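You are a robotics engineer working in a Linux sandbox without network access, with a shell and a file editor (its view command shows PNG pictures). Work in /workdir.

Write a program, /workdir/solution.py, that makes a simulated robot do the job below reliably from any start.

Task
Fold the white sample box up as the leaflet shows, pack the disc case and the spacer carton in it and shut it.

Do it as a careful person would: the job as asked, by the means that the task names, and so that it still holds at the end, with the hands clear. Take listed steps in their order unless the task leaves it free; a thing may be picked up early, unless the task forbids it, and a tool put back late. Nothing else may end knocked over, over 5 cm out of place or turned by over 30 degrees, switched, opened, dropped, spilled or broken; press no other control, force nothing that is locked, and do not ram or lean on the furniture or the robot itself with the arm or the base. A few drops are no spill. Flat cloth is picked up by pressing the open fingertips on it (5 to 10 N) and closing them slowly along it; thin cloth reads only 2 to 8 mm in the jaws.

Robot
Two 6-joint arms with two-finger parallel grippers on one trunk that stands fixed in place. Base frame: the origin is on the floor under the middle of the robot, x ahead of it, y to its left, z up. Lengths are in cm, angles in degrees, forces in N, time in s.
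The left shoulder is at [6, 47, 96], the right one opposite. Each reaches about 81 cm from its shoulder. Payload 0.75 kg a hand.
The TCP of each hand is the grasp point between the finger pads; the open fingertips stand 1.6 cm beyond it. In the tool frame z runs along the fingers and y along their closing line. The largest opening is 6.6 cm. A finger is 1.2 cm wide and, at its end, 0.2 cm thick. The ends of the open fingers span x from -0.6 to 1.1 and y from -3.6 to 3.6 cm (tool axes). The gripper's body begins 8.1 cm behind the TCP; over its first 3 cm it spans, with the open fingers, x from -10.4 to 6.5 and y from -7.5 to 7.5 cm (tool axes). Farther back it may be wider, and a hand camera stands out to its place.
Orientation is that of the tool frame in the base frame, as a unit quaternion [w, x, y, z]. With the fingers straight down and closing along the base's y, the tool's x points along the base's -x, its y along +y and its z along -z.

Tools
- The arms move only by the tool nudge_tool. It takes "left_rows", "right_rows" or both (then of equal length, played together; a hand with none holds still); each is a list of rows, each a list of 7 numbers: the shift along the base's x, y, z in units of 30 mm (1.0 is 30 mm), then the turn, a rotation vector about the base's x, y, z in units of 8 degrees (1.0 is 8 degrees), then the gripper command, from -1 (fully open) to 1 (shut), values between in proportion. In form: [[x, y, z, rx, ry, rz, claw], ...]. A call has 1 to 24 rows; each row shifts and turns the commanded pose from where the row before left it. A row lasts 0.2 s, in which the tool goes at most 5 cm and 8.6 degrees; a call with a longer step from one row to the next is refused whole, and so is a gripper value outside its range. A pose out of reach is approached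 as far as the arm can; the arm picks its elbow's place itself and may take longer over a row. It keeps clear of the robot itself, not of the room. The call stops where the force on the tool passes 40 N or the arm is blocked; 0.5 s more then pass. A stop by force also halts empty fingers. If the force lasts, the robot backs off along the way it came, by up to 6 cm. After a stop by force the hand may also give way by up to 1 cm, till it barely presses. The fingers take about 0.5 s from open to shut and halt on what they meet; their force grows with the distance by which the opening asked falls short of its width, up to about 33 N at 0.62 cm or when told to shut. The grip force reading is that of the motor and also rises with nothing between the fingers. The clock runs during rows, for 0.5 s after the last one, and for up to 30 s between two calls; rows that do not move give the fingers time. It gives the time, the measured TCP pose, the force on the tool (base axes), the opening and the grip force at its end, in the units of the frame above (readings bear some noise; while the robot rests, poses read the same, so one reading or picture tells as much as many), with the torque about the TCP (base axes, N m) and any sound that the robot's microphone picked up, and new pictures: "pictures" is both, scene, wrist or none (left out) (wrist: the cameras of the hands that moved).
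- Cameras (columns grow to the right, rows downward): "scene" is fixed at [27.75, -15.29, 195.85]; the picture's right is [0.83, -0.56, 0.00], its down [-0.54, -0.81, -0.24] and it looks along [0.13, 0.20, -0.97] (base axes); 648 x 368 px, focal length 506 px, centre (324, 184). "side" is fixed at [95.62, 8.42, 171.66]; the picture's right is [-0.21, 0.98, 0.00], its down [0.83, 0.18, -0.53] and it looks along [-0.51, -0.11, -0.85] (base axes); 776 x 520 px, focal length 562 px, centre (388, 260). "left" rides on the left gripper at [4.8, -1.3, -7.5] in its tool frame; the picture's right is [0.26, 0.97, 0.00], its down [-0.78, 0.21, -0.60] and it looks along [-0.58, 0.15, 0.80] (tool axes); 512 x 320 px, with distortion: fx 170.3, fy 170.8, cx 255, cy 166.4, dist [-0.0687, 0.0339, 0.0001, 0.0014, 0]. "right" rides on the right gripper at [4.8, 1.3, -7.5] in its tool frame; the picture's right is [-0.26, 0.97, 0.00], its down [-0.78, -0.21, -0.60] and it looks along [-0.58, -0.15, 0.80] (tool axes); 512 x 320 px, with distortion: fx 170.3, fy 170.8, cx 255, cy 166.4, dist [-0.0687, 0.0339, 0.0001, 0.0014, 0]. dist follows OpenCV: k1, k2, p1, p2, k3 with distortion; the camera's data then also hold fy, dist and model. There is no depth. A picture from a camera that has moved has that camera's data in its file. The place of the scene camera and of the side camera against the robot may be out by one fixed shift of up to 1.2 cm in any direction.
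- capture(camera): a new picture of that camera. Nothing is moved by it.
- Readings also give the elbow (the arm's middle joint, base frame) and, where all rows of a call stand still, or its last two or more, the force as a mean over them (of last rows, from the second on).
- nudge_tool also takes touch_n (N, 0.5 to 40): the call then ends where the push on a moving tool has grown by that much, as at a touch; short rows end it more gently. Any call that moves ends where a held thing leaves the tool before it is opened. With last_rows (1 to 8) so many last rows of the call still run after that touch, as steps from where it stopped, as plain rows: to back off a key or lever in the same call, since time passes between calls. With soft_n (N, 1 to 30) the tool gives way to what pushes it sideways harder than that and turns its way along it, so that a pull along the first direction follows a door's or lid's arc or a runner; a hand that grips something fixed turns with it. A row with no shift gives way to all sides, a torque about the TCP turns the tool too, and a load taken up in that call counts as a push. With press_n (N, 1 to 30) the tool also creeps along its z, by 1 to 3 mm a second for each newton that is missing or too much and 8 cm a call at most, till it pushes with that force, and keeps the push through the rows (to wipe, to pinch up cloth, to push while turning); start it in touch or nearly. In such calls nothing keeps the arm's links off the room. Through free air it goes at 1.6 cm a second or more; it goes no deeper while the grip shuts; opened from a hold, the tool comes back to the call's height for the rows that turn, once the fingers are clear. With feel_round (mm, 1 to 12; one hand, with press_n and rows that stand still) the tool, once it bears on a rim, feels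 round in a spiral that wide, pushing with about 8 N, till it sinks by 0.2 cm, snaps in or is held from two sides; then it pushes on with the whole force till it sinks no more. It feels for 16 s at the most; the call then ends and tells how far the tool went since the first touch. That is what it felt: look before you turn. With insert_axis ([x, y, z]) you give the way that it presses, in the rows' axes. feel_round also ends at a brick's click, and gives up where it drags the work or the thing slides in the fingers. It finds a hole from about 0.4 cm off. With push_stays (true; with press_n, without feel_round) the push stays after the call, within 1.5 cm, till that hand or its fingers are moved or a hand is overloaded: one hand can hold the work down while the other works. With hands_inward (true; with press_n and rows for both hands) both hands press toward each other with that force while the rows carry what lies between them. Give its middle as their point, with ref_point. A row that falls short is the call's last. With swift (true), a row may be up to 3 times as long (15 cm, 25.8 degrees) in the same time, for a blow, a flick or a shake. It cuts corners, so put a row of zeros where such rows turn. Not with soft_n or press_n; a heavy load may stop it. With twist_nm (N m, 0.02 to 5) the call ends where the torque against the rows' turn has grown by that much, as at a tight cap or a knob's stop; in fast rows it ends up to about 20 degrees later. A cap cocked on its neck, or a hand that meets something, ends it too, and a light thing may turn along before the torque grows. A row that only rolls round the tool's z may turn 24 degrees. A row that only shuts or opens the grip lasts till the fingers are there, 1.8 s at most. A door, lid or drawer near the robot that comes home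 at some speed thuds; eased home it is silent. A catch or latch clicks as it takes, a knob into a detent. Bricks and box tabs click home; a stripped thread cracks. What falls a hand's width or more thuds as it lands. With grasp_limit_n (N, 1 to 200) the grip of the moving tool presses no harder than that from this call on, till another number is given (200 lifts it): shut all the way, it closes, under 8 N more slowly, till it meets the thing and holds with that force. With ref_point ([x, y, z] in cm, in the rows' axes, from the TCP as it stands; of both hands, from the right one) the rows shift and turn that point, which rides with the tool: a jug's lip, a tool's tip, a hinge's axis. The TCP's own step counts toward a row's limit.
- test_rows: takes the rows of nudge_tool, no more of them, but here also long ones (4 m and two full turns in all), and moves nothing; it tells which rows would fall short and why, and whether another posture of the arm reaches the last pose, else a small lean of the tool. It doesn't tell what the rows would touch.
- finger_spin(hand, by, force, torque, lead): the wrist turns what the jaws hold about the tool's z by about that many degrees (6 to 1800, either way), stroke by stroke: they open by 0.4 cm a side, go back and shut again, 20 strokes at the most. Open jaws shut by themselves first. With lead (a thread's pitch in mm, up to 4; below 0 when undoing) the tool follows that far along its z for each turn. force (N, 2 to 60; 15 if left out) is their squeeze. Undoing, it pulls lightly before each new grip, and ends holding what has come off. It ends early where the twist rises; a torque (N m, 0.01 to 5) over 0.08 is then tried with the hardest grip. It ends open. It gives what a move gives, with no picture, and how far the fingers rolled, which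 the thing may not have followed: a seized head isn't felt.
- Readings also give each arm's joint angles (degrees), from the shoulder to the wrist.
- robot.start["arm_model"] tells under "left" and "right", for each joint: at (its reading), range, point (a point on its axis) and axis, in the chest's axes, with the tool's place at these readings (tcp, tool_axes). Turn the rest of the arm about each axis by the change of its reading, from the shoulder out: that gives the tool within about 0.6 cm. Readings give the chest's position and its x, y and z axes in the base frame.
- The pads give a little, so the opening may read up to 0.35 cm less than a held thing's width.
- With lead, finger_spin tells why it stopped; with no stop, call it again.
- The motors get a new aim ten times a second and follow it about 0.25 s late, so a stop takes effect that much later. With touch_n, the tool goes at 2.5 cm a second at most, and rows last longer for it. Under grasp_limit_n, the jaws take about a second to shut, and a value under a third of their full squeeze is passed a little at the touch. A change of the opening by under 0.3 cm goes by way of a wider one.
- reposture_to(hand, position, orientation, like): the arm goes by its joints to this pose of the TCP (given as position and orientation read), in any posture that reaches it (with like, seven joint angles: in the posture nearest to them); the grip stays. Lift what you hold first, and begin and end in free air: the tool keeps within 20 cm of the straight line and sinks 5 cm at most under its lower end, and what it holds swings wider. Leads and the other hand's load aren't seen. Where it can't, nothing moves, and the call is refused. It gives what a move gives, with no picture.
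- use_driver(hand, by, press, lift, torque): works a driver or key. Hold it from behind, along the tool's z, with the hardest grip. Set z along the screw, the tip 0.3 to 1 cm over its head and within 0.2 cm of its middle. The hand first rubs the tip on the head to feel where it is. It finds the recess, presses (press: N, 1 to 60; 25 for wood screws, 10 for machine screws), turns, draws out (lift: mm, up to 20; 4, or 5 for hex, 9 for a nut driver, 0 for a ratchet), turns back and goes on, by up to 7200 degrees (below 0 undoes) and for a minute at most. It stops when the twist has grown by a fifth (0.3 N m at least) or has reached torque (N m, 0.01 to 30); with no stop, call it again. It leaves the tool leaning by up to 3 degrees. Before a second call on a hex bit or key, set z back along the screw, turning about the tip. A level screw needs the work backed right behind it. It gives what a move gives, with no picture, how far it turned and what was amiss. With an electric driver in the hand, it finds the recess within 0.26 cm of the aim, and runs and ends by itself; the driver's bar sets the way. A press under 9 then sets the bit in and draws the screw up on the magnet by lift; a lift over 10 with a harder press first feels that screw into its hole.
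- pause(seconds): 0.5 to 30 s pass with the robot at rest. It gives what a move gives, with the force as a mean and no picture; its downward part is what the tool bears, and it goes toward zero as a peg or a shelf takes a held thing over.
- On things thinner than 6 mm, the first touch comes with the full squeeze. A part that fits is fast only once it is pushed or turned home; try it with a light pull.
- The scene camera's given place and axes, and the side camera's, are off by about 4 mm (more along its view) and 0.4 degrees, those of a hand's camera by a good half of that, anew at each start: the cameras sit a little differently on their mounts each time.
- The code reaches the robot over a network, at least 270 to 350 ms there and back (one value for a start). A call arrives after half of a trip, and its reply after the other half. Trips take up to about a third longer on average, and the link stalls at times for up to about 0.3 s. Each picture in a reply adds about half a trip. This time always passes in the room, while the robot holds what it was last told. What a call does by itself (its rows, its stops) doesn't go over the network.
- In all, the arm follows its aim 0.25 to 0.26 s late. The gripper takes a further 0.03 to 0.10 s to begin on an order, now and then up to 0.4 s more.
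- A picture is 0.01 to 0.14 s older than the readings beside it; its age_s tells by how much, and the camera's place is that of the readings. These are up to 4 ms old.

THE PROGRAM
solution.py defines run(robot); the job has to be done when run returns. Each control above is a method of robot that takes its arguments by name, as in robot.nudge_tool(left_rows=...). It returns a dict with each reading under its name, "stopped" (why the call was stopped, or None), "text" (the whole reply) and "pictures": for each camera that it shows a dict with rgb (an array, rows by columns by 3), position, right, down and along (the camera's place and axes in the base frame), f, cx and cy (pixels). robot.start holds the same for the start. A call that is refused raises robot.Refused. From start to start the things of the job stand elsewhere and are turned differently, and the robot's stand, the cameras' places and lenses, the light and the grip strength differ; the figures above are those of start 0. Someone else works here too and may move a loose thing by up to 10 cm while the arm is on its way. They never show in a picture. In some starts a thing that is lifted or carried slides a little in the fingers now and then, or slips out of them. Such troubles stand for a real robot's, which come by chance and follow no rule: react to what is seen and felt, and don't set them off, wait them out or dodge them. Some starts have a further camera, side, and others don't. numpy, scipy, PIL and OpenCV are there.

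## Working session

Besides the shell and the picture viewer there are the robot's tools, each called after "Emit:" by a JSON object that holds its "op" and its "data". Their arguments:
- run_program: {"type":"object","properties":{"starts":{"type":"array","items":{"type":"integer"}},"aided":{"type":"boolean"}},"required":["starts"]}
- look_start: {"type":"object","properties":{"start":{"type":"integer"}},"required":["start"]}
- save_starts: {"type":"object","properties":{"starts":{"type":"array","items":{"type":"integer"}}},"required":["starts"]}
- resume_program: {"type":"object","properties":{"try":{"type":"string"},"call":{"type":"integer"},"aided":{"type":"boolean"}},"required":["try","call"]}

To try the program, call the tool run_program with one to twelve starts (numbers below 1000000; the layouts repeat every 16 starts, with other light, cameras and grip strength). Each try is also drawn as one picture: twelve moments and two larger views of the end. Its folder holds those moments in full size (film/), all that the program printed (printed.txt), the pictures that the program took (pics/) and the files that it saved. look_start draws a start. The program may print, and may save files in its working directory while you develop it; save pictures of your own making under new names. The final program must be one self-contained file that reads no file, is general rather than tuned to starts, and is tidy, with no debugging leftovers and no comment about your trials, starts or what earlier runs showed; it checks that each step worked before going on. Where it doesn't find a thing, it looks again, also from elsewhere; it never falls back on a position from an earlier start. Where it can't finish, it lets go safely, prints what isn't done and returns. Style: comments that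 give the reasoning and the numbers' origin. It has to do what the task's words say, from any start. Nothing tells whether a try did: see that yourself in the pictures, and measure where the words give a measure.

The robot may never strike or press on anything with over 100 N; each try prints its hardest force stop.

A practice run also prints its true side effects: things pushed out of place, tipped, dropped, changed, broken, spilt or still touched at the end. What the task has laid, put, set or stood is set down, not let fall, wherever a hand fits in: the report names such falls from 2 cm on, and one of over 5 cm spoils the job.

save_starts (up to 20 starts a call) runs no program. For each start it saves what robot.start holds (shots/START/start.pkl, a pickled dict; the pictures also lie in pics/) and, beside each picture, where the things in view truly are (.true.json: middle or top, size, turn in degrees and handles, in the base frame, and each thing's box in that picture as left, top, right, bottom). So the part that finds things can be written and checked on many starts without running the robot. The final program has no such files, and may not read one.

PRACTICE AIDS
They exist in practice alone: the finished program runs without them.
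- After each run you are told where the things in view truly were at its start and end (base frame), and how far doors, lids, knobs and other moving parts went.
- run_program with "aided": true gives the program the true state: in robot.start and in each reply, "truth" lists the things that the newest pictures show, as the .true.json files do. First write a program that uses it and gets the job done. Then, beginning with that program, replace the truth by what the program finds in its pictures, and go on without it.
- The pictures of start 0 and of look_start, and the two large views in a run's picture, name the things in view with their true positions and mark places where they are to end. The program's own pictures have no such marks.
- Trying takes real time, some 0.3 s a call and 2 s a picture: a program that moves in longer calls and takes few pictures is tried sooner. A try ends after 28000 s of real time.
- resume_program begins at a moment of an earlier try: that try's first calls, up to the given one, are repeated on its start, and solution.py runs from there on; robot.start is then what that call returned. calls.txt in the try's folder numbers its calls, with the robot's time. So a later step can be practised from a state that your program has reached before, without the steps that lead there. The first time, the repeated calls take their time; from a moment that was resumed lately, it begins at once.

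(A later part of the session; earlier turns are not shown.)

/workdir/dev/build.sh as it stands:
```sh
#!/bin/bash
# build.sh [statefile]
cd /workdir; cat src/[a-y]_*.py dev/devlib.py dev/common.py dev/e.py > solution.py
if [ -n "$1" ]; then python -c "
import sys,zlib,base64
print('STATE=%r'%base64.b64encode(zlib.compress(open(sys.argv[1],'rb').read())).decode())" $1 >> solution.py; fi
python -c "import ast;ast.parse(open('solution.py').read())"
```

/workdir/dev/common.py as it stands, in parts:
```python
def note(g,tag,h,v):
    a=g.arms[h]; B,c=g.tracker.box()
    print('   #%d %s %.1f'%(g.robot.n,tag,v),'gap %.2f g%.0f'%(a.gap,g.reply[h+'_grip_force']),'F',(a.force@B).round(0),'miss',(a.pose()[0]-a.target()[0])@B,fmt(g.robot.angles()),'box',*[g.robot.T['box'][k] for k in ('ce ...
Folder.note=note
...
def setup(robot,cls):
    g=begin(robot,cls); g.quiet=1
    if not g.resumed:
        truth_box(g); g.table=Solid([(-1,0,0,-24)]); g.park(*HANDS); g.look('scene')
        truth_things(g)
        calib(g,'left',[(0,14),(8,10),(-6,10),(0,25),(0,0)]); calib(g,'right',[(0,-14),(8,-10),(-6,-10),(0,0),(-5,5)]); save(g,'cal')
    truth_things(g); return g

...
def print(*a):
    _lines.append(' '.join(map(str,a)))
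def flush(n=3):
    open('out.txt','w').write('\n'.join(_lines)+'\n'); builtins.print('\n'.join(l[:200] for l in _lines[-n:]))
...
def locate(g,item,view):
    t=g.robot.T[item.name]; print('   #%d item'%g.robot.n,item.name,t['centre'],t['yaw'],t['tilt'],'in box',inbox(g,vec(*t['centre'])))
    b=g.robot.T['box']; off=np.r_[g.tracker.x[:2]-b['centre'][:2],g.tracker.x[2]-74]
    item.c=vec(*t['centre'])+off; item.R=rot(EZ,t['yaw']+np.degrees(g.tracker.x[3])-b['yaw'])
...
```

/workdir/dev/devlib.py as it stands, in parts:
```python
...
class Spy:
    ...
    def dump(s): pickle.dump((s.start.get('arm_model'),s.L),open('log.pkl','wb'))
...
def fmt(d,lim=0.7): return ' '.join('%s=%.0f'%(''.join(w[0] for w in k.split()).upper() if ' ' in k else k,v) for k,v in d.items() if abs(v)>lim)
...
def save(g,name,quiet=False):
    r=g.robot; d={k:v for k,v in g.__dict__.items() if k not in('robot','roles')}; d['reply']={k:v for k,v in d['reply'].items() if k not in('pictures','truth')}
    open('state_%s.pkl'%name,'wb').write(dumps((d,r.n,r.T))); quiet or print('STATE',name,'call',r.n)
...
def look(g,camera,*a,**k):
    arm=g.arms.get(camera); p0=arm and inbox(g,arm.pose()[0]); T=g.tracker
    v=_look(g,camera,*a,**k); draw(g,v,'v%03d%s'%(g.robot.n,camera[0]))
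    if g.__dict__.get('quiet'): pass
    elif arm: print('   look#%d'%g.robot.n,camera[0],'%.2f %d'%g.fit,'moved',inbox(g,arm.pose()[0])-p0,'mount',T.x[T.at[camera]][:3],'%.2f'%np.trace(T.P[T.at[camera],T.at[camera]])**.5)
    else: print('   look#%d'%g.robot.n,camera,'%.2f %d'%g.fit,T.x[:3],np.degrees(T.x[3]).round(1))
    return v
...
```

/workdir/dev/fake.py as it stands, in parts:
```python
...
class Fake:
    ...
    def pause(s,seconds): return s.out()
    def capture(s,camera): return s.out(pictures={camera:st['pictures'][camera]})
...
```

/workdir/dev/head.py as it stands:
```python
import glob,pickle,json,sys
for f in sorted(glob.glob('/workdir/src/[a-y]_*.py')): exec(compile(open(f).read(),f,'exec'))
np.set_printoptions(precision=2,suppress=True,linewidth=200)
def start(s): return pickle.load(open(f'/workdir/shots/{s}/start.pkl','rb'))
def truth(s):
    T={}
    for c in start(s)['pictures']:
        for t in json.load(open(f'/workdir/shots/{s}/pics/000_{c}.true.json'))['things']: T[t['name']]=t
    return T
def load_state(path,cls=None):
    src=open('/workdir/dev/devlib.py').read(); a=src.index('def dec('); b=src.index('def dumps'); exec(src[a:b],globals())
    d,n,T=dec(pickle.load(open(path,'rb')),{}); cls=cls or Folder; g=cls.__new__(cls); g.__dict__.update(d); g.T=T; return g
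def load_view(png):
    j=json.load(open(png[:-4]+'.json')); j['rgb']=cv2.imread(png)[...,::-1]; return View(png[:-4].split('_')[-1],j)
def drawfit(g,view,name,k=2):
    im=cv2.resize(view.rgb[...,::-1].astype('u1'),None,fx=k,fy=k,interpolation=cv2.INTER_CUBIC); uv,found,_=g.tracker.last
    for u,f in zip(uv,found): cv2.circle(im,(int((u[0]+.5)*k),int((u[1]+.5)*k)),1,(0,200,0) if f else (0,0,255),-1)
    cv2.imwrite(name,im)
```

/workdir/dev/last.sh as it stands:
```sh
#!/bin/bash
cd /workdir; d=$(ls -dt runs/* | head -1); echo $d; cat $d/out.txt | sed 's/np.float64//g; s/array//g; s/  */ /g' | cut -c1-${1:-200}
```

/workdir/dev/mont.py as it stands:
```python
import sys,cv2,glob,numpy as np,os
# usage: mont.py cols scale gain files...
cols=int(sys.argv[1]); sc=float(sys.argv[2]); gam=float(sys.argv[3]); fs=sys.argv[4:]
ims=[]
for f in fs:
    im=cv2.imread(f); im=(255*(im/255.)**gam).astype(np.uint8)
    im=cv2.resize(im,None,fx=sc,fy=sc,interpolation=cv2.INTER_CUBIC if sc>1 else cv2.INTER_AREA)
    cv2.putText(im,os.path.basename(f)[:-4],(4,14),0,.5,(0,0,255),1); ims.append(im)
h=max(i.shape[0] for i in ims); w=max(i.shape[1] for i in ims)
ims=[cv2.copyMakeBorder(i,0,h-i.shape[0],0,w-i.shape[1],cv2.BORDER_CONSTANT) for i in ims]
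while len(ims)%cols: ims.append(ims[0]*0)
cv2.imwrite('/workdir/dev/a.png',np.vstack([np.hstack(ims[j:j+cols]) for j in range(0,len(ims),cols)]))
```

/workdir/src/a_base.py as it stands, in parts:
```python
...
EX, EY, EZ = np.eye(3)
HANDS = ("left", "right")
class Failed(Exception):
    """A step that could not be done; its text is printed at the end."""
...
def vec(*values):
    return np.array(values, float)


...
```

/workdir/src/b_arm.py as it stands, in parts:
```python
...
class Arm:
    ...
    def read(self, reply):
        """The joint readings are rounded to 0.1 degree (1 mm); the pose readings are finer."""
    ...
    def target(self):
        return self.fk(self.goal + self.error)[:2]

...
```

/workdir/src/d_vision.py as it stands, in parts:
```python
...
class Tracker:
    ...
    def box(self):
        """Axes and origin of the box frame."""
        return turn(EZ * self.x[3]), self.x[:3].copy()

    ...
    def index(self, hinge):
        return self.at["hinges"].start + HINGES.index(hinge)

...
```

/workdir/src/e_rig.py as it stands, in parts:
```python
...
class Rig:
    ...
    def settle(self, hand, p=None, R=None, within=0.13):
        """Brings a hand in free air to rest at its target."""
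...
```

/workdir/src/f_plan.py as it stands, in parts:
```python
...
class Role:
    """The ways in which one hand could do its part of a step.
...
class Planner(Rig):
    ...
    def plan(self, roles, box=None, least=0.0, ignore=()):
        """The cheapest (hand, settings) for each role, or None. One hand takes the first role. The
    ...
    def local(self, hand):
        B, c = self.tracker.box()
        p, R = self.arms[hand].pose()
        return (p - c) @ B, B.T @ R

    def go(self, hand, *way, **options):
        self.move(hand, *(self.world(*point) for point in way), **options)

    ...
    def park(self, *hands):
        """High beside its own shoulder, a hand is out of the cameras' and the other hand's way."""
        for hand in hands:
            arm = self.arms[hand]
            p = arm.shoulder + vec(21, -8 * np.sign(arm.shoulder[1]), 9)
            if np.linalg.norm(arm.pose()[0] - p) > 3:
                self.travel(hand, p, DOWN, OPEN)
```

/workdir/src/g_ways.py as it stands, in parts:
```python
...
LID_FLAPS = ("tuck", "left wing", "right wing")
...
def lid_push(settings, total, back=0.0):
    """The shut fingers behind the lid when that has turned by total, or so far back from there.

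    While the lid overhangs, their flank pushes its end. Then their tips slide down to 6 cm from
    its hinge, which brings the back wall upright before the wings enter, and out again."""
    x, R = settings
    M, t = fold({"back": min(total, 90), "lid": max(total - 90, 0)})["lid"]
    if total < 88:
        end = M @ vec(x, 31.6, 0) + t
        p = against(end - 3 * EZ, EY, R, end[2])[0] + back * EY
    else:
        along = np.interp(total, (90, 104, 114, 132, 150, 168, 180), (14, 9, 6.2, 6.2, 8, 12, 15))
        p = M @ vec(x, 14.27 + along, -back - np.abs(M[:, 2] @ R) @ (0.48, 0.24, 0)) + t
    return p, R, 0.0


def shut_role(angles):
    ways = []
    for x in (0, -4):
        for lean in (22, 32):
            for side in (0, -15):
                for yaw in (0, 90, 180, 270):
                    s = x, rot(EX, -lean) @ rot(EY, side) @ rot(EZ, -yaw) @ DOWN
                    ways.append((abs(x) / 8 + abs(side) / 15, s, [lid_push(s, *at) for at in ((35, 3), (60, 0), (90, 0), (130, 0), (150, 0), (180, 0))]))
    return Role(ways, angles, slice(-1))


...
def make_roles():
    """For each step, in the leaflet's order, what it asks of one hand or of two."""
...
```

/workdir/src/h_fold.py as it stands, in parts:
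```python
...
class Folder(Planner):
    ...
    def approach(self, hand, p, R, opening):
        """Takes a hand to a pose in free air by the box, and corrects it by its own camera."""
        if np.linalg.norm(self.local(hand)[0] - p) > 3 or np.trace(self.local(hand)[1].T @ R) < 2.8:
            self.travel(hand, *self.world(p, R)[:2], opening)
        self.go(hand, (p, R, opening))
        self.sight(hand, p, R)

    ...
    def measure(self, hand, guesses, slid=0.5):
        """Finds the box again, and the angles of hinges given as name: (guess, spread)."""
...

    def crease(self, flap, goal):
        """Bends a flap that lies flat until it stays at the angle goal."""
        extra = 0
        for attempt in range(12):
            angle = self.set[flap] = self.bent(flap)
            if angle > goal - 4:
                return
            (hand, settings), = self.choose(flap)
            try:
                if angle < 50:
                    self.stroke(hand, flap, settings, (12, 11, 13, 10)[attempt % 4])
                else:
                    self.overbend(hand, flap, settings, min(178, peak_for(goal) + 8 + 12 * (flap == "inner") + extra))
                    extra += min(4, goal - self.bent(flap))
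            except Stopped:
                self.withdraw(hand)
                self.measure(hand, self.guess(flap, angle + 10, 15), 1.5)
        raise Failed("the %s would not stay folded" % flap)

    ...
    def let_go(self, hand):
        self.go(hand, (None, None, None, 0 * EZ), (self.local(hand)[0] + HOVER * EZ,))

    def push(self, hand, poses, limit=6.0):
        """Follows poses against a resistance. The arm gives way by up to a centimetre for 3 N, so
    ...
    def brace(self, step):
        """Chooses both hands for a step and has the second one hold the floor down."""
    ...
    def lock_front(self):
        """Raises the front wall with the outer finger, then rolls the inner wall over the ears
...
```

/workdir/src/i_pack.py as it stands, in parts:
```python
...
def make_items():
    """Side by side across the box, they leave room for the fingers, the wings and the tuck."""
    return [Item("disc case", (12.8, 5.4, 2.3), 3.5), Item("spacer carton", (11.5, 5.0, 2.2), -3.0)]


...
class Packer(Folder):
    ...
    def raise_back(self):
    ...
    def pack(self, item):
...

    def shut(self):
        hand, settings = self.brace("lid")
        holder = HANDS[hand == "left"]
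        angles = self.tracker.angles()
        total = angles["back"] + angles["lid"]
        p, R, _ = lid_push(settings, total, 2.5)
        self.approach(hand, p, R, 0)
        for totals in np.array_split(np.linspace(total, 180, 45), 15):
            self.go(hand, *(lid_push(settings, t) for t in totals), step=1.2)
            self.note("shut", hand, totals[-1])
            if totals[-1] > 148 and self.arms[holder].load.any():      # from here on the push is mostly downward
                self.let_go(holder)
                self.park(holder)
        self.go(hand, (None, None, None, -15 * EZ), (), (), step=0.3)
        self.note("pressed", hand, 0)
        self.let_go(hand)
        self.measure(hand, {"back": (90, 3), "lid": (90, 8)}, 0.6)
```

Emit:
{"op": "resume_program", "data": {"try": "runs/054_start5", "call": 1086, "aided": true}}

```text
start 5: the program ran to its end; ended at 2514 s after 34 calls; force stops 0; side effects: none; picture: runs/055_start5/film.png
truly, at the start (base frame, cm): white sample box middle [38.2, -2.6, 74.1], turned -1.0 degrees; disc case middle [33.4, -30.8, 75.1], turned -81.0 degrees; white sample box inside top [38.2, -2.4, 74.3], turned -1.0 degrees; spacer carton middle [51.9, -30.3, 75.1], turned -156.0 degrees; white sample box inner wall middle [38.0, -20.0, 74.1], turned to -0.0 degrees (shut 90.0, open 0.0); white sample box wall top middle [38.0, -17.2, 74.1], turned to -0.0 degrees (shut 90.0, open 0.0); white sample box left back ear middle [26.6, 9.2, 74.1], turned to 0.0 degrees (shut 90.0, open 0.0); white sample box left side middle [26.5, -2.4, 74.1], turned to 0.0 degrees (shut 90.0, open 0.0); white sample box front wall middle [38.1, -14.3, 74.1], turned to -0.0 degrees (shut 90.0, open 0.0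); white sample box back wall middle [38.3, 9.2, 74.1], turned to -0.0 degrees (shut 90.0, open 0.0); white sample box right front ear middle [49.8, -14.4, 74.1], turned to -0.0 degrees (shut 90.0, open 0.0); white sample box left lid wing middle [27.7, 20.8, 74.1], turned to 0.0 degrees (shut 90.0, open 0.0); white sample box left front ear middle [26.4, -14.2, 74.1], turned to -0.0 degrees (shut 90.0, open 0.0); white sample box lid middle [38.4, 20.4, 74.1], turned to 0.0 degrees (shut 90.0, open 0.0); white sample box right back ear middle [50.0, 9.0, 74.1], turned to 0.0 degrees (shut 90.0, open 0.0); white sample box right side middle [49.9, -2.7, 74.1], turned to 0.0 degrees (shut 90.0, open 0.0)
truly, at the end (base frame, cm): white sample box middle [40.5, -3.0, 74.1], turned 4.0 degrees; disc case middle [40.5, 1.2, 75.4], turned 4.0 degrees; white sample box inside top [40.5, -2.9, 74.3], turned 4.0 degrees; spacer carton middle [41.4, -5.8, 75.4], turned -177.0 degrees; white sample box lid middle [39.7, 6.9, 86.5], turned to 53.1 degrees (shut 90.0, open 0.0); white sample box lid flap middle [40.0, 2.8, 93.9], turned to 103.1 degrees (shut 90.0, open 0.0); white sample box left lid wing middle [31.2, 4.2, 86.3], turned to 89.3 degrees (shut 90.0, open 0.0); white sample box left front ear middle [35.0, -12.3, 76.7], turned to 89.6 degrees (shut 90.0, open 0.0); white sample box wall top middle [41.2, -11.9, 79.3], turned to 83.7 degrees (shut 90.0, open 0.0); white sample box front wall middle [41.2, -12.2, 76.7], turned to 89.5 degrees (shut 90.0, open 0.0); white sample box inner wall middle [41.1, -11.5, 76.8], turned to 95.4 degrees (shut 90.0, open 0.0); white sample box right lid wing middle [48.5, 5.6, 86.3], turned to 90.1 degrees (shut 90.0, open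 0.0); white sample box back wall middle [39.7, 7.7, 76.2], turned to 52.3 degrees (shut 90.0, open 0.0)
truly, parts that move: white sample box inner wall turns from 90 (shut) to 0 (open) degrees: -0 at the start, -0 to 122.7 on the way, 95.4 at the end; white sample box wall top turns from 90 (shut) to 0 (open) degrees: -0 at the start, -0 to 84.5 on the way, 83.7 at the end; white sample box left back ear turns from 90 (shut) to 0 (open) degrees: 0 at the start, 0 to 92.2 on the way, 92 at the end; white sample box left side turns from 90 (shut) to 0 (open) degrees: 0 at the start, 0 to 90.7 on the way, 90.6 at the end; white sample box front wall turns from 90 (shut) to 0 (open) degrees: -0 at the start, -0 to 90.5 on the way, 89.5 at the end; white sample box back wall turns from 90 (shut) to 0 (open) degrees: -0 at the start, -0.3 to 90.5 on the way, 52.3 at the end; white sample box right front ear turns from 90 (shut) to 0 (open) degrees: -0 at the start, -0 to 90.1 on the way, 89.6 at the end; white sample box left lid wing turns from 90 (shut) to 0 (open) degrees: 0 at the start, 0 to 92.9 on the way, 89.3 at the end
inner=95 top=84 LBE=92 LS=91 front=90 back=52 RFE=90 LW=89 LFE=90 lid=53 RBE=90 RS=90 tuck=103 RW=90
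```

```bash
cd /workdir; dev/last.sh 190 | sed -E 's/ (LBE|LS|RFE|LFE|RBE|RS|inner|top|front)=[0-9]+//g' | grep -v "push\|chose" | cut -c1-170
```

```text
runs/055_start5
 #1097 shut 39.1 gap 0.00 g18 F [ 1. 1. -0.] miss [0.36 0.09 0.13] back=32 LW=89 tuck=103 RW=90 box [40.4, -1.0, 74.1] 0
 #1098 shut 49.2 gap 0.00 g17 F [1. 0. 1.] miss [0.2 0.03 0.22] back=32 LW=89 lid=1 tuck=103 RW=90 box [40.4, -1.0, 74.1] 0
 #1099 shut 59.2 gap 0.00 g17 F [-1. -0. 0.] miss [0.27 0.01 0.11] back=54 LW=89 lid=3 tuck=103 RW=90 box [40.4, -1.0, 74.1] 
 #1100 shut 69.3 gap 0.00 g17 F [ 1. 0. -0.] miss [ 0.32 0.1 -0.26] back=63 LW=89 lid=4 tuck=103 RW=90 box [40.4, -1.0, 74.1]
 #1101 shut 79.4 gap 0.00 g17 F [ 2. -0. -0.] miss [ 0.1 0.06 -0.26] back=74 LW=89 lid=5 tuck=103 RW=90 box [40.4, -1.0, 74.2
 #1102 shut 89.4 gap 0.00 g18 F [ 2. -2. 0.] miss [ 0.41 0.04 -0.25] back=84 LW=89 lid=7 tuck=103 RW=90 box [40.4, -1.0, 74.2
 #1103 shut 99.5 gap 0.00 g16 F [ 1. -1. -1.] miss [ 0.39 0.05 -0.14] back=90 LW=89 lid=9 tuck=103 RW=90 box [40.4, -1.0, 74.
 #1104 shut 109.6 gap 0.00 g17 F [-1. 3. -0.] miss [ 0.33 0.44 -0.32] back=90 LW=89 lid=16 tuck=103 RW=90 box [40.4, -1.0, 74
 #1105 shut 119.6 gap 0.00 g17 F [ 3. -1. 0.] miss [ 0.45 0.1 -0.11] back=90 LW=89 lid=28 tuck=103 RW=90 box [40.4, -1.0, 74.
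 #1106 shut 129.7 gap 0.00 g17 F [ 2. -1. 1.] miss [ 0.45 0.17 -0.11] back=90 LW=89 lid=38 tuck=103 RW=90 box [40.4, -1.0, 74
 #1107 shut 139.7 gap 0.00 g17 F [ 2. -1. 0.] miss [ 0.54 0.26 -0.16] back=90 LW=89 lid=48 tuck=103 RW=90 box [40.4, -1.0, 74
 #1108 shut 149.8 gap 0.00 g18 F [0. 1. 0.] miss [ 0.54 0.32 -0.14] back=90 LW=89 lid=58 tuck=103 RW=90 box [40.4, -1.0, 74.2
 #1111 shut 159.9 gap 0.00 g17 F [ 3. -2. -1.] miss [ 0.38 0.1 -0.13] back=90 LW=89 lid=66 tuck=103 RW=90 box [40.4, -2.3, 74
 #1112 shut 169.9 gap 0.00 g17 F [ 3. -3. -0.] miss [ 0.36 0.08 -0.11] back=90 LW=89 lid=77 tuck=103 RW=90 box [40.5, -3.0, 7
 #1113 shut 180.0 gap 0.00 g17 F [ 1. 1. -0.] miss [ 0.19 0.1 -0.05] back=90 LW=89 lid=89 tuck=103 RW=90 box [40.5, -3.1, 74.
 #1114 pressed 0.0 gap 0.00 g17 F [ 1. -2. 11.] miss [ 0.06 0.57 -0.72] back=90 LW=89 lid=93 tuck=103 RW=90 box [40.5, -3.0, 
#1116 measured back guess 90 seen 90.0+-3.0 true 84.0; lid guess 90 seen 90.0+-8.0 true 66.9; fit 0.00 6 box off [-0.41 2.59] 1.8
inner=95 back=52 LW=89 lid=53 tuck=103 RW=90
```

```bash
cd /workdir; python - <<'E'
def sub(f,a,b,n=1):
    s=open(f).read(); assert a in s,(f,a); open(f,'w').write(s.replace(a,b,n))
def between_(f,a,b,new):
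    s=open(f).read(); i=s.index(a); j=s.index(b,i) if b else len(s); open(f,'w').write(s[:i]+new+s[j:])
sub('src/g_ways.py','(90, 104, 114, 132, 150, 168, 180), (14, 9, 6.2, 6.2, 8, 12, 15))','(90, 104, 114, 128, 143), (14, 9, 6.2, 6.2, 9.5))')
sub('src/g_ways.py','''(130, 0), (150, 0), (180, 0))]))
    return Role(ways, angles, slice(-1))''','''(130, 0), (150, 0), (175, 0))]))
    return Role(ways, angles, slice(None))''')
sub('src/h_fold.py','def crease(self, flap, goal):','def crease(self, flap, goal, within=4):')
sub('src/h_fold.py','if angle > goal - 4:','if angle > goal - within:')
between_('src/i_pack.py','    def shut(self):',None,'''    def shut(self):
        """One hand steadies the box while the other one swings the lid over until the tuck stands on
        the front wall. The first hand then pushes the tuck off the wall, and the lid goes home."""
        hand, settings = self.brace("lid")
        helper = HANDS[hand == "left"]
        spot = self.arms[helper].target()
        B, c = self.tracker.box()
        x, R = ((spot[0] - c) @ B)[0], B.T @ spot[1]
        angles = self.tracker.angles()
        total = angles["back"] + angles["lid"]

        def tucking(y, z=6.5):
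            return vec(x, y - 0.48 * abs(R[1, 0]), z), R, 0.0

        self.approach(hand, *lid_push(settings, total, 2.5))
        self.go(hand, *(lid_push(settings, t) for t in np.arange(total, 143, 3)), lid_push(settings, 143), step=1.2)
        self.note("over", hand, 143)
        self.go(helper, (None, None, None, 0 * EZ), tucking(-9, 7), tucking(-11.5, 7), tucking(-11.5), step=1)
        self.settle(helper, within=0.25)
        for _ in range(2):
            self.go(hand, *(lid_push(settings, t) for t in (150, 157, 163, 166)), (None, None, None, -7 * EZ), step=0.6)
            self.note("landed", hand, 166)
            self.go(helper, tucking(-9.3), step=0.5)
            self.push(helper, [tucking(y) for y in (-8.7, -8.2, -7.8, -7.8)], 6)
            self.note("tucked", hand, 166)
            self.go(hand, lid_push(settings, 170), step=0.3)
            self.note("in", hand, 170)
            self.go(helper, (*tucking(-11.5), 0 * EZ), step=1)
            if self.local(hand)[0][2] < lid_push(settings, 168.5)[0][2]:
                break
        self.go(hand, lid_push(settings, 180), (None, None, None, -10 * EZ), (), step=0.4)
        self.note("pressed", hand, 0)
        self.let_go(helper)
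        self.let_go(hand)
        self.measure(hand, {"back": (90, 2), "lid": (90, 8)}, 0.6)
''')
E
cat > dev/e.py <<'E'
def run(robot):
    g=setup(robot,Packer)
    try:
        g.todo=['tuck','left wing','right wing','front','back','lid']
        for f,goal,w in zip(LID_FLAPS,(84,92,92),(2,4,4)):
            g.crease(f,goal,w); g.todo.remove(f)
        for i in range(2):
            if g.lock_front(): break
        else: raise Failed('lock')
        g.todo.remove('front'); save(g,'front')
        g.raise_back(); g.todo.remove('back'); save(g,'back')
        for it in make_items():
            g.locate(it,None); g.pack(it)
        save(g,'packed')
        g.shut(); g.park(*HANDS); g.look('scene'); g.robot.pause(seconds=20);g.look('scene'); print(fmt(g.robot.angles()))
    except Failed as e: print('FAILED',e)
    finally: g.robot.dump(); flush(1)
E
cat > dev/t9.py <<'E'
exec(open('/workdir/dev/head.py').read())
g=load_state('runs/054_start5/state_packed.pkl',Packer); g.roles=make_roles()
for k in ('lid',): print(k,[len(r.cost) for r in g.roles[k]],g.plan(g.roles[k]))
E
python dev/t9.py 2>&1 | tr -s ' \n' ' ' | sed 's/np.float64//g; s/array//g';  dev/build.sh runs/053_start5/state_763.pkl
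```

```text
lid [32, 24] [('left', (0, ([[-1. , 0. , 0. ], [ 0. , 0.93, -0.37], [ 0. , -0.37, -0.93]]))), ('right', (([ 0. , -8.63, 5.59]), ([[ 0. , 1. , 0. ], [ 0.91, -0. , 0.42], [ 0.42, -0. , -0.91]]), 0.0))] 
```

Emit:
{"op": "resume_program", "data": {"try": "runs/053_start5", "call": 763, "aided": true}}

```text
start 5: the program ran to its end; ended at 2490 s after 343 calls; force stops 1, the hardest at 40 N; side effects: none; picture: runs/056_start5/film.png
truly, at the start (base frame, cm): white sample box middle [38.2, -2.6, 74.1], turned -1.0 degrees; disc case middle [33.4, -30.8, 75.1], turned -81.0 degrees; white sample box inside top [38.2, -2.4, 74.3], turned -1.0 degrees; spacer carton middle [51.9, -30.3, 75.1], turned -156.0 degrees; white sample box inner wall middle [38.0, -20.0, 74.1], turned to -0.0 degrees (shut 90.0, open 0.0); white sample box wall top middle [38.0, -17.2, 74.1], turned to -0.0 degrees (shut 90.0, open 0.0); white sample box left back ear middle [26.6, 9.2, 74.1], turned to 0.0 degrees (shut 90.0, open 0.0); white sample box left side middle [26.5, -2.4, 74.1], turned to 0.0 degrees (shut 90.0, open 0.0); white sample box front wall middle [38.1, -14.3, 74.1], turned to -0.0 degrees (shut 90.0, open 0.0); white sample box back wall middle [38.3, 9.2, 74.1], turned to -0.0 degrees (shut 90.0, open 0.0); white sample box right front ear middle [49.8, -14.4, 74.1], turned to -0.0 degrees (shut 90.0, open 0.0); white sample box left lid wing middle [27.7, 20.8, 74.1], turned to 0.0 degrees (shut 90.0, open 0.0); white sample box left front ear middle [26.4, -14.2, 74.1], turned to -0.0 degrees (shut 90.0, open 0.0); white sample box lid middle [38.4, 20.4, 74.1], turned to 0.0 degrees (shut 90.0, open 0.0); white sample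 box right back ear middle [50.0, 9.0, 74.1], turned to 0.0 degrees (shut 90.0, open 0.0); white sample box right side middle [49.9, -2.7, 74.1], turned to 0.0 degrees (shut 90.0, open 0.0)
truly, at the end (base frame, cm): white sample box middle [40.1, 0.1, 74.1], turned 5.0 degrees; disc case middle [40.0, 4.4, 75.4], turned 3.0 degrees; white sample box inside top [40.1, 0.3, 74.3], turned 5.0 degrees; spacer carton middle [40.9, -2.9, 75.4], turned -175.0 degrees; white sample box lid flap middle [39.5, 5.9, 96.0], turned to 40.4 degrees (shut 90.0, open 0.0); white sample box lid middle [39.1, 10.0, 86.5], turned to 53.8 degrees (shut 90.0, open 0.0); white sample box left lid wing middle [30.7, 7.1, 86.3], turned to 89.7 degrees (shut 90.0, open 0.0); white sample box right lid wing middle [47.9, 8.8, 86.3], turned to 93.3 degrees (shut 90.0, open 0.0); white sample box back wall middle [39.1, 10.8, 76.2], turned to 52.1 degrees (shut 90.0, open 0.0); white sample box left back ear middle [33.0, 8.3, 76.7], turned to 89.9 degrees (shut 90.0, open 0.0); white sample box left front ear middle [34.7, -9.3, 76.7], turned to 89.6 degrees (shut 90.0, open 0.0); white sample box wall top middle [40.9, -8.7, 79.3], turned to 75.0 degrees (shut 90.0, open 0.0); white sample box front wall middle [40.9, -9.0, 76.7], turned to 89.7 degrees (shut 90.0, open 0.0)
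truly, parts that move: white sample box inner wall turns from 90 (shut) to 0 (open) degrees: -0 at the start, -0 to 139.5 on the way, 103.9 at the end; white sample box wall top turns from 90 (shut) to 0 (open) degrees: -0 at the start, -0 to 81.8 on the way, 75 at the end; white sample box left back ear turns from 90 (shut) to 0 (open) degrees: 0 at the start, 0 to 92.7 on the way, 89.9 at the end; white sample box left side turns from 90 (shut) to 0 (open) degrees: 0 at the start, 0 to 90.8 on the way, 90.4 at the end; white sample box front wall turns from 90 (shut) to 0 (open) degrees: -0 at the start, -0 to 90.6 on the way, 89.7 at the end; white sample box back wall turns from 90 (shut) to 0 (open) degrees: -0 at the start, -1 to 91 on the way, 52.1 at the end; white sample box right front ear turns from 90 (shut) to 0 (open) degrees: -0 at the start, -0 to 90.4 on the way, 89.6 at the end; white sample box left lid wing turns from 90 (shut) to 0 (open) degrees: 0 at the start, 0 to 158.7 on the way, 89.7 at the end
inner=104 top=75 LBE=90 LS=90 front=90 back=52 RFE=90 LW=90 LFE=90 lid=54 RBE=99 RS=90 tuck=40 RW=93
```

```bash
cd /workdir; dev/last.sh 220 | sed -E 's/ (LBE|LS|RFE|LFE|RBE|RS|inner|top|front)=[0-9]+//g' > dev/o.txt; grep "measured tuck\|STATE\|heard\|lack\|stopped\|FAIL" dev/o.txt | cut -c1-110; sed -n '/STATE packed/,$p' dev/o.txt | grep -v chose | cut -c1-150
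```

```text
#774 measured tuck guess 84 seen 87.1+-0.6 true 87.9; fit 1.01 107 box off [-0.3 0.64] 0.4
 #990 stopped in row 3 (right hand): the held thing left the tool; the commanded pose is now the measured one
 #1008 heard: click, click
STATE front call 1011
STATE back call 1032
STATE packed call 1076
STATE packed call 1076
 #1088 over 143.0 gap 0.00 g18 F [ 3. -3. 0.] miss [ 0.28 0.16 -0.2 ] back=90 LW=90 lid=51 tuck=83 RW=94 box [39.9, -0.5, 74.2] 0
 #1090 landed 166.0 gap 0.00 g18 F [ 3. -3. 0.] miss [ 0.08 0.38 -1.04] back=90 LW=90 lid=80 tuck=70 RW=94 box [39.9, -0.5, 74.1] 0
 #1092 push 1.7 gap 0.00 g26 F [-0. -3. 1.] miss [ 0.12 -0.31 -0.07] back=89 LW=90 lid=82 tuck=67 RW=94 box [39.9, -0.4, 74.1] 0
 #1093 push 3.5 gap 0.00 g26 F [-2. -6. 4.] miss [ 0.3 -0.53 0.04] back=87 LW=90 lid=84 tuck=64 RW=93 box [40.0, -0.3, 74.1] 0
 #1094 push 5.8 gap 0.00 g26 F [ 1. -2. 2.] miss [ 0.55 -0.44 0.02] back=87 LW=90 lid=85 tuck=62 RW=93 box [40.0, 0.1, 74.1] 0
 #1095 push 5.1 gap 0.00 g25 F [ 2. -3. -0.] miss [ 0.55 -0.35 0.04] back=87 LW=90 lid=85 tuck=62 RW=93 box [40.0, 0.2, 74.1] 0
 #1095 tucked 166.0 gap 0.00 g18 F [ 1. -1. 1.] miss [ 0.1 0.67 -1.1 ] back=87 LW=90 lid=85 tuck=62 RW=93 box [40.0, 0.2, 74.1] 0
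 #1096 in 170.0 gap 0.00 g19 F [ 3. -4. 1.] miss [ 0.16 0.48 -1.04] back=88 LW=90 lid=87 tuck=46 RW=93 box [40.0, 0.2, 74.1] 0
 #1098 pressed 0.0 gap 0.00 g18 F [ 0. -0. 12.] miss [ 0.23 0.2 -0. ] back=91 LW=90 lid=87 tuck=15 RW=93 box [40.1, 0.1, 74.1] 0
#1101 measured back guess 90 seen 90.0+-2.0 true 82.3; lid guess 90 seen 90.0+-8.0 true 61.1; fit 0.00 0 box off [-0.37 0.12] 0.7
inner=104 back=52 LW=90 lid=54 tuck=40 RW=93
```

```bash
cd /workdir; ls runs/056_start5/film shots/5/pics | tr '\n' ' '; grep -n "tuck=" runs/056_start5/out.txt | sed -E 's/^[0-9]+: *(#[0-9]+ [a-z]+).*(inner=[0-9]+ top=[0-9]+).*(tuck=[0-9]+).*/\1 \2 \3/' | awk '{k=$3$4$5; if(k!=p) print; p=k}' | tail -22 | tr '\n' ';'; python dev/mont.py 2 1 1 $(ls runs/056_start5/v108*.jpg runs/056_start5/v110*.jpg | tail -4) ; python - <<'E'
import cv2
im=cv2.imread('/workdir/dev/a.png'); cv2.imwrite('/workdir/dev/a.png',cv2.resize(im,None,fx=.55,fy=.55,interpolation=cv2.INTER_AREA))
E
```

```text
runs/056_start5/film: 00_1385s.png 01_1460s.png 02_1625s.png 03_1713s.png 04_1857s.png 05_1895s.png 06_2039s.png 07_2123s.png 08_2268s.png 09_2391s.png 10_2490s.png 11_2490s.png  shots/5/pics: 000_left.json 000_left.png 000_left.true.json 000_right.json 000_right.png 000_right.true.json 000_scene.json 000_scene.png 000_scene.true.json 000_side.json 000_side.png 000_side.true.json #985 push inner=95 top=39 tuck=88;#986 push inner=104 top=43 tuck=88;#987 push inner=110 top=46 tuck=88;#988 push inner=114 top=47 tuck=88;#989 push inner=120 top=47 tuck=88;#990 push inner=122 top=53 tuck=88;#993 squeezed inner=121 top=58 tuck=88;#1005 open inner=111 top=66 tuck=88;#1006 squeezed inner=111 top=69 tuck=88;#1007 pressed inner=111 top=70 tuck=88;#1008 open inner=99 top=82 tuck=88;#1025 pinched inner=99 top=80 tuck=88;#1028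 lid inner=99 top=80 tuck=84;#1044 down inner=99 top=80 tuck=83;#1090 landed inner=99 top=80 tuck=70;#1092 push inner=100 top=79 tuck=67;#1093 push inner=101 top=78 tuck=64;#1094 push inner=103 top=76 tuck=62;#1095 push inner=104 top=76 tuck=62;#1096 in inner=104 top=75 tuck=46;#1098 pressed inner=104 top=75 tuck=15;133:inner=104 top=75 LBE=90 LS=90 front=90 back=52 RFE=90 LW=90 LFE=90 lid=54 RBE=99 RS=90 tuck=40 RW=93;
```

View /workdir/dev/a.png

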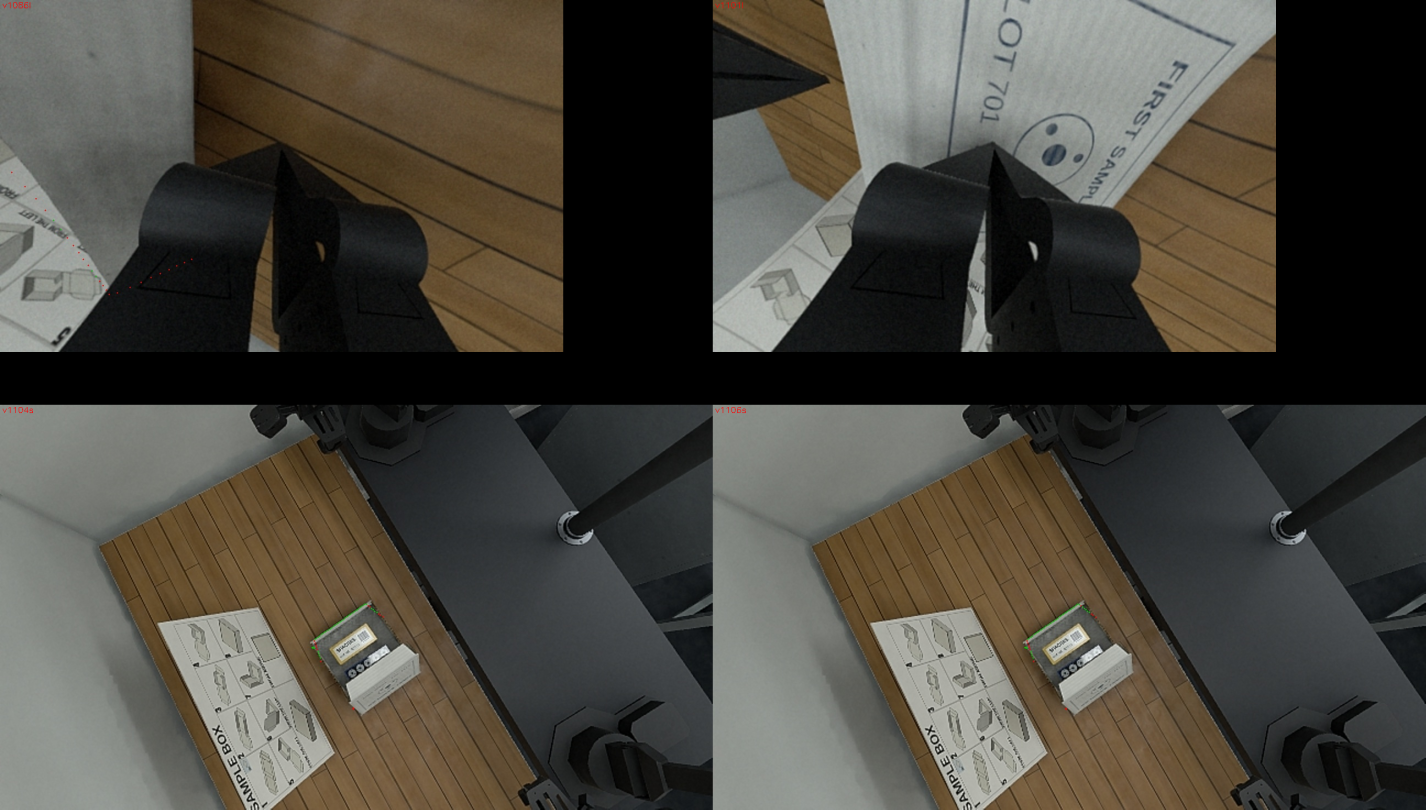

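```bash
cd /workdir; python - <<'E'
def between_(f,a,b,new):
    s=open(f).read(); i=s.index(a); j=s.index(b,i) if b else len(s); open(f,'w').write(s[:i]+new+s[j:])
between_('src/i_pack.py','        self.go(helper, (None, None, None, 0 * EZ), tucking','        self.go(hand, lid_push(settings, 180)','''        self.go(helper, (None, None, None, 0 * EZ), tucking(-9, 7.2), tucking(-11.5, 7.2), step=1)
        self.go(hand, *(lid_push(settings, t) for t in (148, 153, 158, 162)), step=0.6)
        self.note("hover", hand, 162)
        self.go(helper, tucking(-9.8, 7.2), step=0.5)
        self.settle(helper, within=0.2)
        self.note("near", helper, 162)
        self.push(helper, [tucking(y, 7.2) for y in (-8.6, -8, -7.5, -7.5)], 5)
        self.go(hand, lid_push(settings, 165), step=0.3)
        self.note("down", hand, 165)
        self.push(helper, [tucking(-7.7, 6.6)], 5)
        self.go(hand, lid_push(settings, 168.5), step=0.3)
        self.note("in", hand, 168.5)
        self.go(helper, (*tucking(-11.5, 6.8), 0 * EZ), step=1)
        self.note("left", hand, 168.5)
''')
E
cat > dev/e.py <<'E'
def run(robot):
    g=setup(robot,Packer)
    def note(tag,h,v,n=g.note):
        n(tag,h,v)
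        if tag in('hover','in','pressed'): g.robot.capture(camera='right'); g.robot.capture(camera='side')
    g.note=note; global save; save=lambda *a,**k:0
    try:
        g.todo=['lid']; [g.solids.pop(k,0) for k in ('disc case','spacer carton')]
        g.shut(); g.park(*HANDS); g.look('scene'); g.robot.pause(seconds=20);g.look('scene'); print(g.robot.angles())
    except Failed as e: print('FAILED',e)
    finally: g.robot.dump(); flush(0+1)
E
sed -i "s/'box',\*\[g.robot.T\['box'\]\[k\] for k in ('centre','tilt')\]/'box',*g.robot.T['box']['centre'][:2],g.robot.T['box']['tilt']/" dev/common.py
dev/build.sh runs/056_start5/state_packed.pkl
```

```text
(no output)
```

Emit:
{"op": "resume_program", "data": {"try": "runs/056_start5", "call": 1076, "aided": true}}

```text
start 5: the program ran to its end; ended at 2500 s after 40 calls; force stops 0; side effects: none; picture: runs/057_start5/film.png
truly, at the start (base frame, cm): white sample box middle [38.2, -2.6, 74.1], turned -1.0 degrees; disc case middle [33.4, -30.8, 75.1], turned -81.0 degrees; white sample box inside top [38.2, -2.4, 74.3], turned -1.0 degrees; spacer carton middle [51.9, -30.3, 75.1], turned -156.0 degrees; white sample box inner wall middle [38.0, -20.0, 74.1], turned to -0.0 degrees (shut 90.0, open 0.0); white sample box wall top middle [38.0, -17.2, 74.1], turned to -0.0 degrees (shut 90.0, open 0.0); white sample box left back ear middle [26.6, 9.2, 74.1], turned to 0.0 degrees (shut 90.0, open 0.0); white sample box left side middle [26.5, -2.4, 74.1], turned to 0.0 degrees (shut 90.0, open 0.0); white sample box front wall middle [38.1, -14.3, 74.1], turned to -0.0 degrees (shut 90.0, open 0.0); white sample box back wall middle [38.3, 9.2, 74.1], turned to -0.0 degrees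 (shut 90.0, open 0.0); white sample box right front ear middle [49.8, -14.4, 74.1], turned to -0.0 degrees (shut 90.0, open 0.0); white sample box left lid wing middle [27.7, 20.8, 74.1], turned to 0.0 degrees (shut 90.0, open 0.0); white sample box left front ear middle [26.4, -14.2, 74.1], turned to -0.0 degrees (shut 90.0, open 0.0); white sample box lid middle [38.4, 20.4, 74.1], turned to 0.0 degrees (shut 90.0, open 0.0); white sample box right back ear middle [50.0, 9.0, 74.1], turned to 0.0 degrees (shut 90.0, open 0.0); white sample box right side middle [49.9, -2.7, 74.1], turned to 0.0 degrees (shut 90.0, open 0.0)
truly, at the end (base frame, cm): white sample box inside top [39.9, -0.4, 74.3], turned 5.0 degrees; white sample box wall top middle [40.7, -9.4, 79.3], turned to 79.8 degrees (shut 90.0, open 0.0); white sample box back wall middle [39.2, 8.7, 76.7], turned to 87.4 degrees (shut 90.0, open 0.0); white sample box front wall middle [40.7, -9.7, 76.7], turned to 89.5 degrees (shut 90.0, open 0.0); white sample box lid flap middle [40.6, -8.6, 77.5], turned to 88.2 degrees (shut 90.0, open 0.0); white sample box inner wall middle [40.6, -9.0, 76.9], turned to 99.3 degrees (shut 90.0, open 0.0)
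truly, parts that move: white sample box inner wall turns from 90 (shut) to 0 (open) degrees: -0 at the start, -0 to 122.2 on the way, 99.3 at the end; white sample box wall top turns from 90 (shut) to 0 (open) degrees: -0 at the start, -0 to 81.8 on the way, 79.8 at the end; white sample box left back ear turns from 90 (shut) to 0 (open) degrees: 0 at the start, 0 to 92.4 on the way, 89.5 at the end; white sample box left side turns from 90 (shut) to 0 (open) degrees: 0 at the start, 0 to 90.8 on the way, 90.6 at the end; white sample box front wall turns from 90 (shut) to 0 (open) degrees: -0 at the start, -0 to 90.5 on the way, 89.5 at the end; white sample box back wall turns from 90 (shut) to 0 (open) degrees: -0 at the start, -0.7 to 90.5 on the way, 87.4 at the end; white sample box right front ear turns from 90 (shut) to 0 (open) degrees: -0 at the start, -0 to 90.1 on the way, 89.6 at the end; white sample box left lid wing turns from 90 (shut) to 0 (open) degrees: 0 at the start, 0 to 158.7 on the way, 89.7 at the end
{'inner': 99.3, 'top': 79.8, 'left back ear': 89.5, 'left side': 90.6, 'front': 89.5, 'back': 87.4, 'right front ear': 89.6, 'left wing': 89.7, 'left front ear': 89.6, 'lid': 91.3, 'right back ear': 8
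```

```bash
cd /workdir; dev/last.sh 420 | sed -E 's/ (LBE|LS|RFE|LFE|RBE|RS|inner|front|LW|RW)=[0-9]+//g; s/gap 0.00 g[0-9]+//' | grep -v chose
```

```text
runs/057_start5
 #1089 over 143.0  F [ 2. -2. -0.] miss [ 0.24 0.21 -0.2 ] top=80 back=90 lid=51 tuck=83 box 39.9 -0.5 0
 #1091 hover 162.0  F [ 2. -3. 1.] miss [ 0.32 -0.18 -0.03] top=80 back=90 lid=70 tuck=83 box 40.0 -0.6 0
 #1095 near 162.0  F [ 1. 1. -1.] miss [ 0.15 -0.08 -0.05] top=80 back=90 lid=71 tuck=83 box 40.0 -0.6 0
 #1096 push 0.8  F [ 0. 1. -1.] miss [-0.01 -0.07 0.01] top=80 back=90 lid=71 tuck=94 box 40.0 -0.6 0
 #1097 push 0.4  F [-1. -1. -1.] miss [-0.01 -0.19 -0.05] top=80 back=90 lid=71 tuck=102 box 40.0 -0.6 0
 #1098 push 2.1  F [-2. -3. 0.] miss [-0.01 -0.07 0.02] top=80 back=90 lid=71 tuck=112 box 40.0 -0.6 0
 #1099 push 2.9  F [ 1. -1. 0.] miss [ 0.07 -0.02 0.08] top=80 back=90 lid=71 tuck=113 box 40.0 -0.6 0
 #1100 down 165.0  F [ 3. -4. -1.] miss [ 0.26 -0.21 -0.09] top=80 back=90 lid=74 tuck=118 box 40.0 -0.6 0
 #1101 push 2.3  F [-1. -1. -1.] miss [ 0.02 0.05 -0.03] top=80 back=89 lid=75 tuck=112 box 40.0 -0.6 0
 #1102 in 168.5  F [ 2. -3. -0.] miss [ 0.28 -0.21 -0.07] top=80 back=88 lid=80 tuck=115 box 40.0 -0.6 0
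 #1105 left 168.5  F [ 2. -4. -1.] miss [ 0.26 -0.17 -0.05] top=80 back=88 lid=80 tuck=93 box 40.0 -0.6 0
 #1106 pressed 0.0  F [ 4. -6. 5.] miss [-0.01 0.15 -0.6 ] top=80 back=88 lid=95 tuck=86 box 40.0 -0.6 0
#1111 measured back guess 90 seen 90.0+-2.0 true 87.4; lid guess 90 seen 90.0+-8.0 true 91.3; fit 0.00 0 box off [-0.18 0.82] 0.6
{'inner': 99.3, 'top': 79.8, 'left back ear': 89.5, 'left side': 90.6, 'front': 89.5, 'back': 87.4, 'right front ear': 89.6, 'left wing': 89.7, 'left front ear': 89.6, 'lid': 91.3, 'right back ear': 89.5, 'right side': 90.1, 'tuck': 88.2, 'right wing': 93.3}
```

```bash
cd /workdir; grep -n " item " runs/056_start5/out.txt | cut -c1-100; python - <<'E'
import re,glob
print([f.split('/')[-1] for f in sorted(glob.glob('/workdir/runs/056_start5/pics/1*.png'))][-16:])
E
ls runs/056_start5/v10[3-7]*.jpg | xargs -n1 basename | tr '\n' ' '
```

```text
103:   #1032 item disc case [33.4, -30.8, 75.1] -81.0 0 in box [ -9.61 -30.25   0.99]
105:   #1039 item disc case [33.4, -30.8, 75.1] -81.0 0 in box [ -9.61 -30.25   0.99]
106:   #1043 item disc case [33.4, -30.8, 75.1] -81.0 0 in box [ -9.61 -30.25   0.99]
109:   #1047 item disc case [33.1, -30.7, 78.1] -80.0 0 in box [ -9.9  -30.11   3.99]
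111:   #1056 item disc case [39.8, 3.2, 75.4] 4.0 0 in box [0.32 2.93 1.29]
112:   #1056 item spacer carton [51.9, -30.3, 75.1] -156.0 0 in box [  9.02 -31.61   0.99]
114:   #1060 item spacer carton [51.9, -30.3, 75.1] -156.0 0 in box [  9.02 -31.61   0.99]
115:   #1063 item spacer carton [51.9, -30.3, 75.1] -156.0 0 in box [  9.02 -31.61   0.99]
118:   #1067 item spacer carton [52.1, -30.2, 78.4] -156.0 0 in box [  9.23 -31.53   4.29]
120:   #1076 item spacer carton [40.7, -3.2, 75.4] -175.0 0 in box [ 0.62 -3.5   1.29]
['1107_left.png', '1115_right.png', '1119_right.png', '1123_right.png', '1128_right.png', '1132_right.png', '1136_right.png', '1139_right.png', '1143_right.png', '1149_right.png', '1153_right.png', '1157_right.png', '1163_left.png', '1178_left.png', '1181_scene.png', '1183_scene.png']
v1031l.jpg v1039r.jpg v1043r.jpg v1047r.jpg v1052r.jpg v1056r.jpg v1060r.jpg v1063r.jpg v1067r.jpg v1072r.jpg v1076r.jpg 
```

```bash
cd /workdir/runs/056_start5/pics; python ../../../dev/mont.py 3 0.9 0.8 1115_right.png 1123_right.png 1128_right.png 1136_right.png 1143_right.png 1149_right.png 1132_right.png 1153_right.png 1119_right.png
```

```text
(no output)
```

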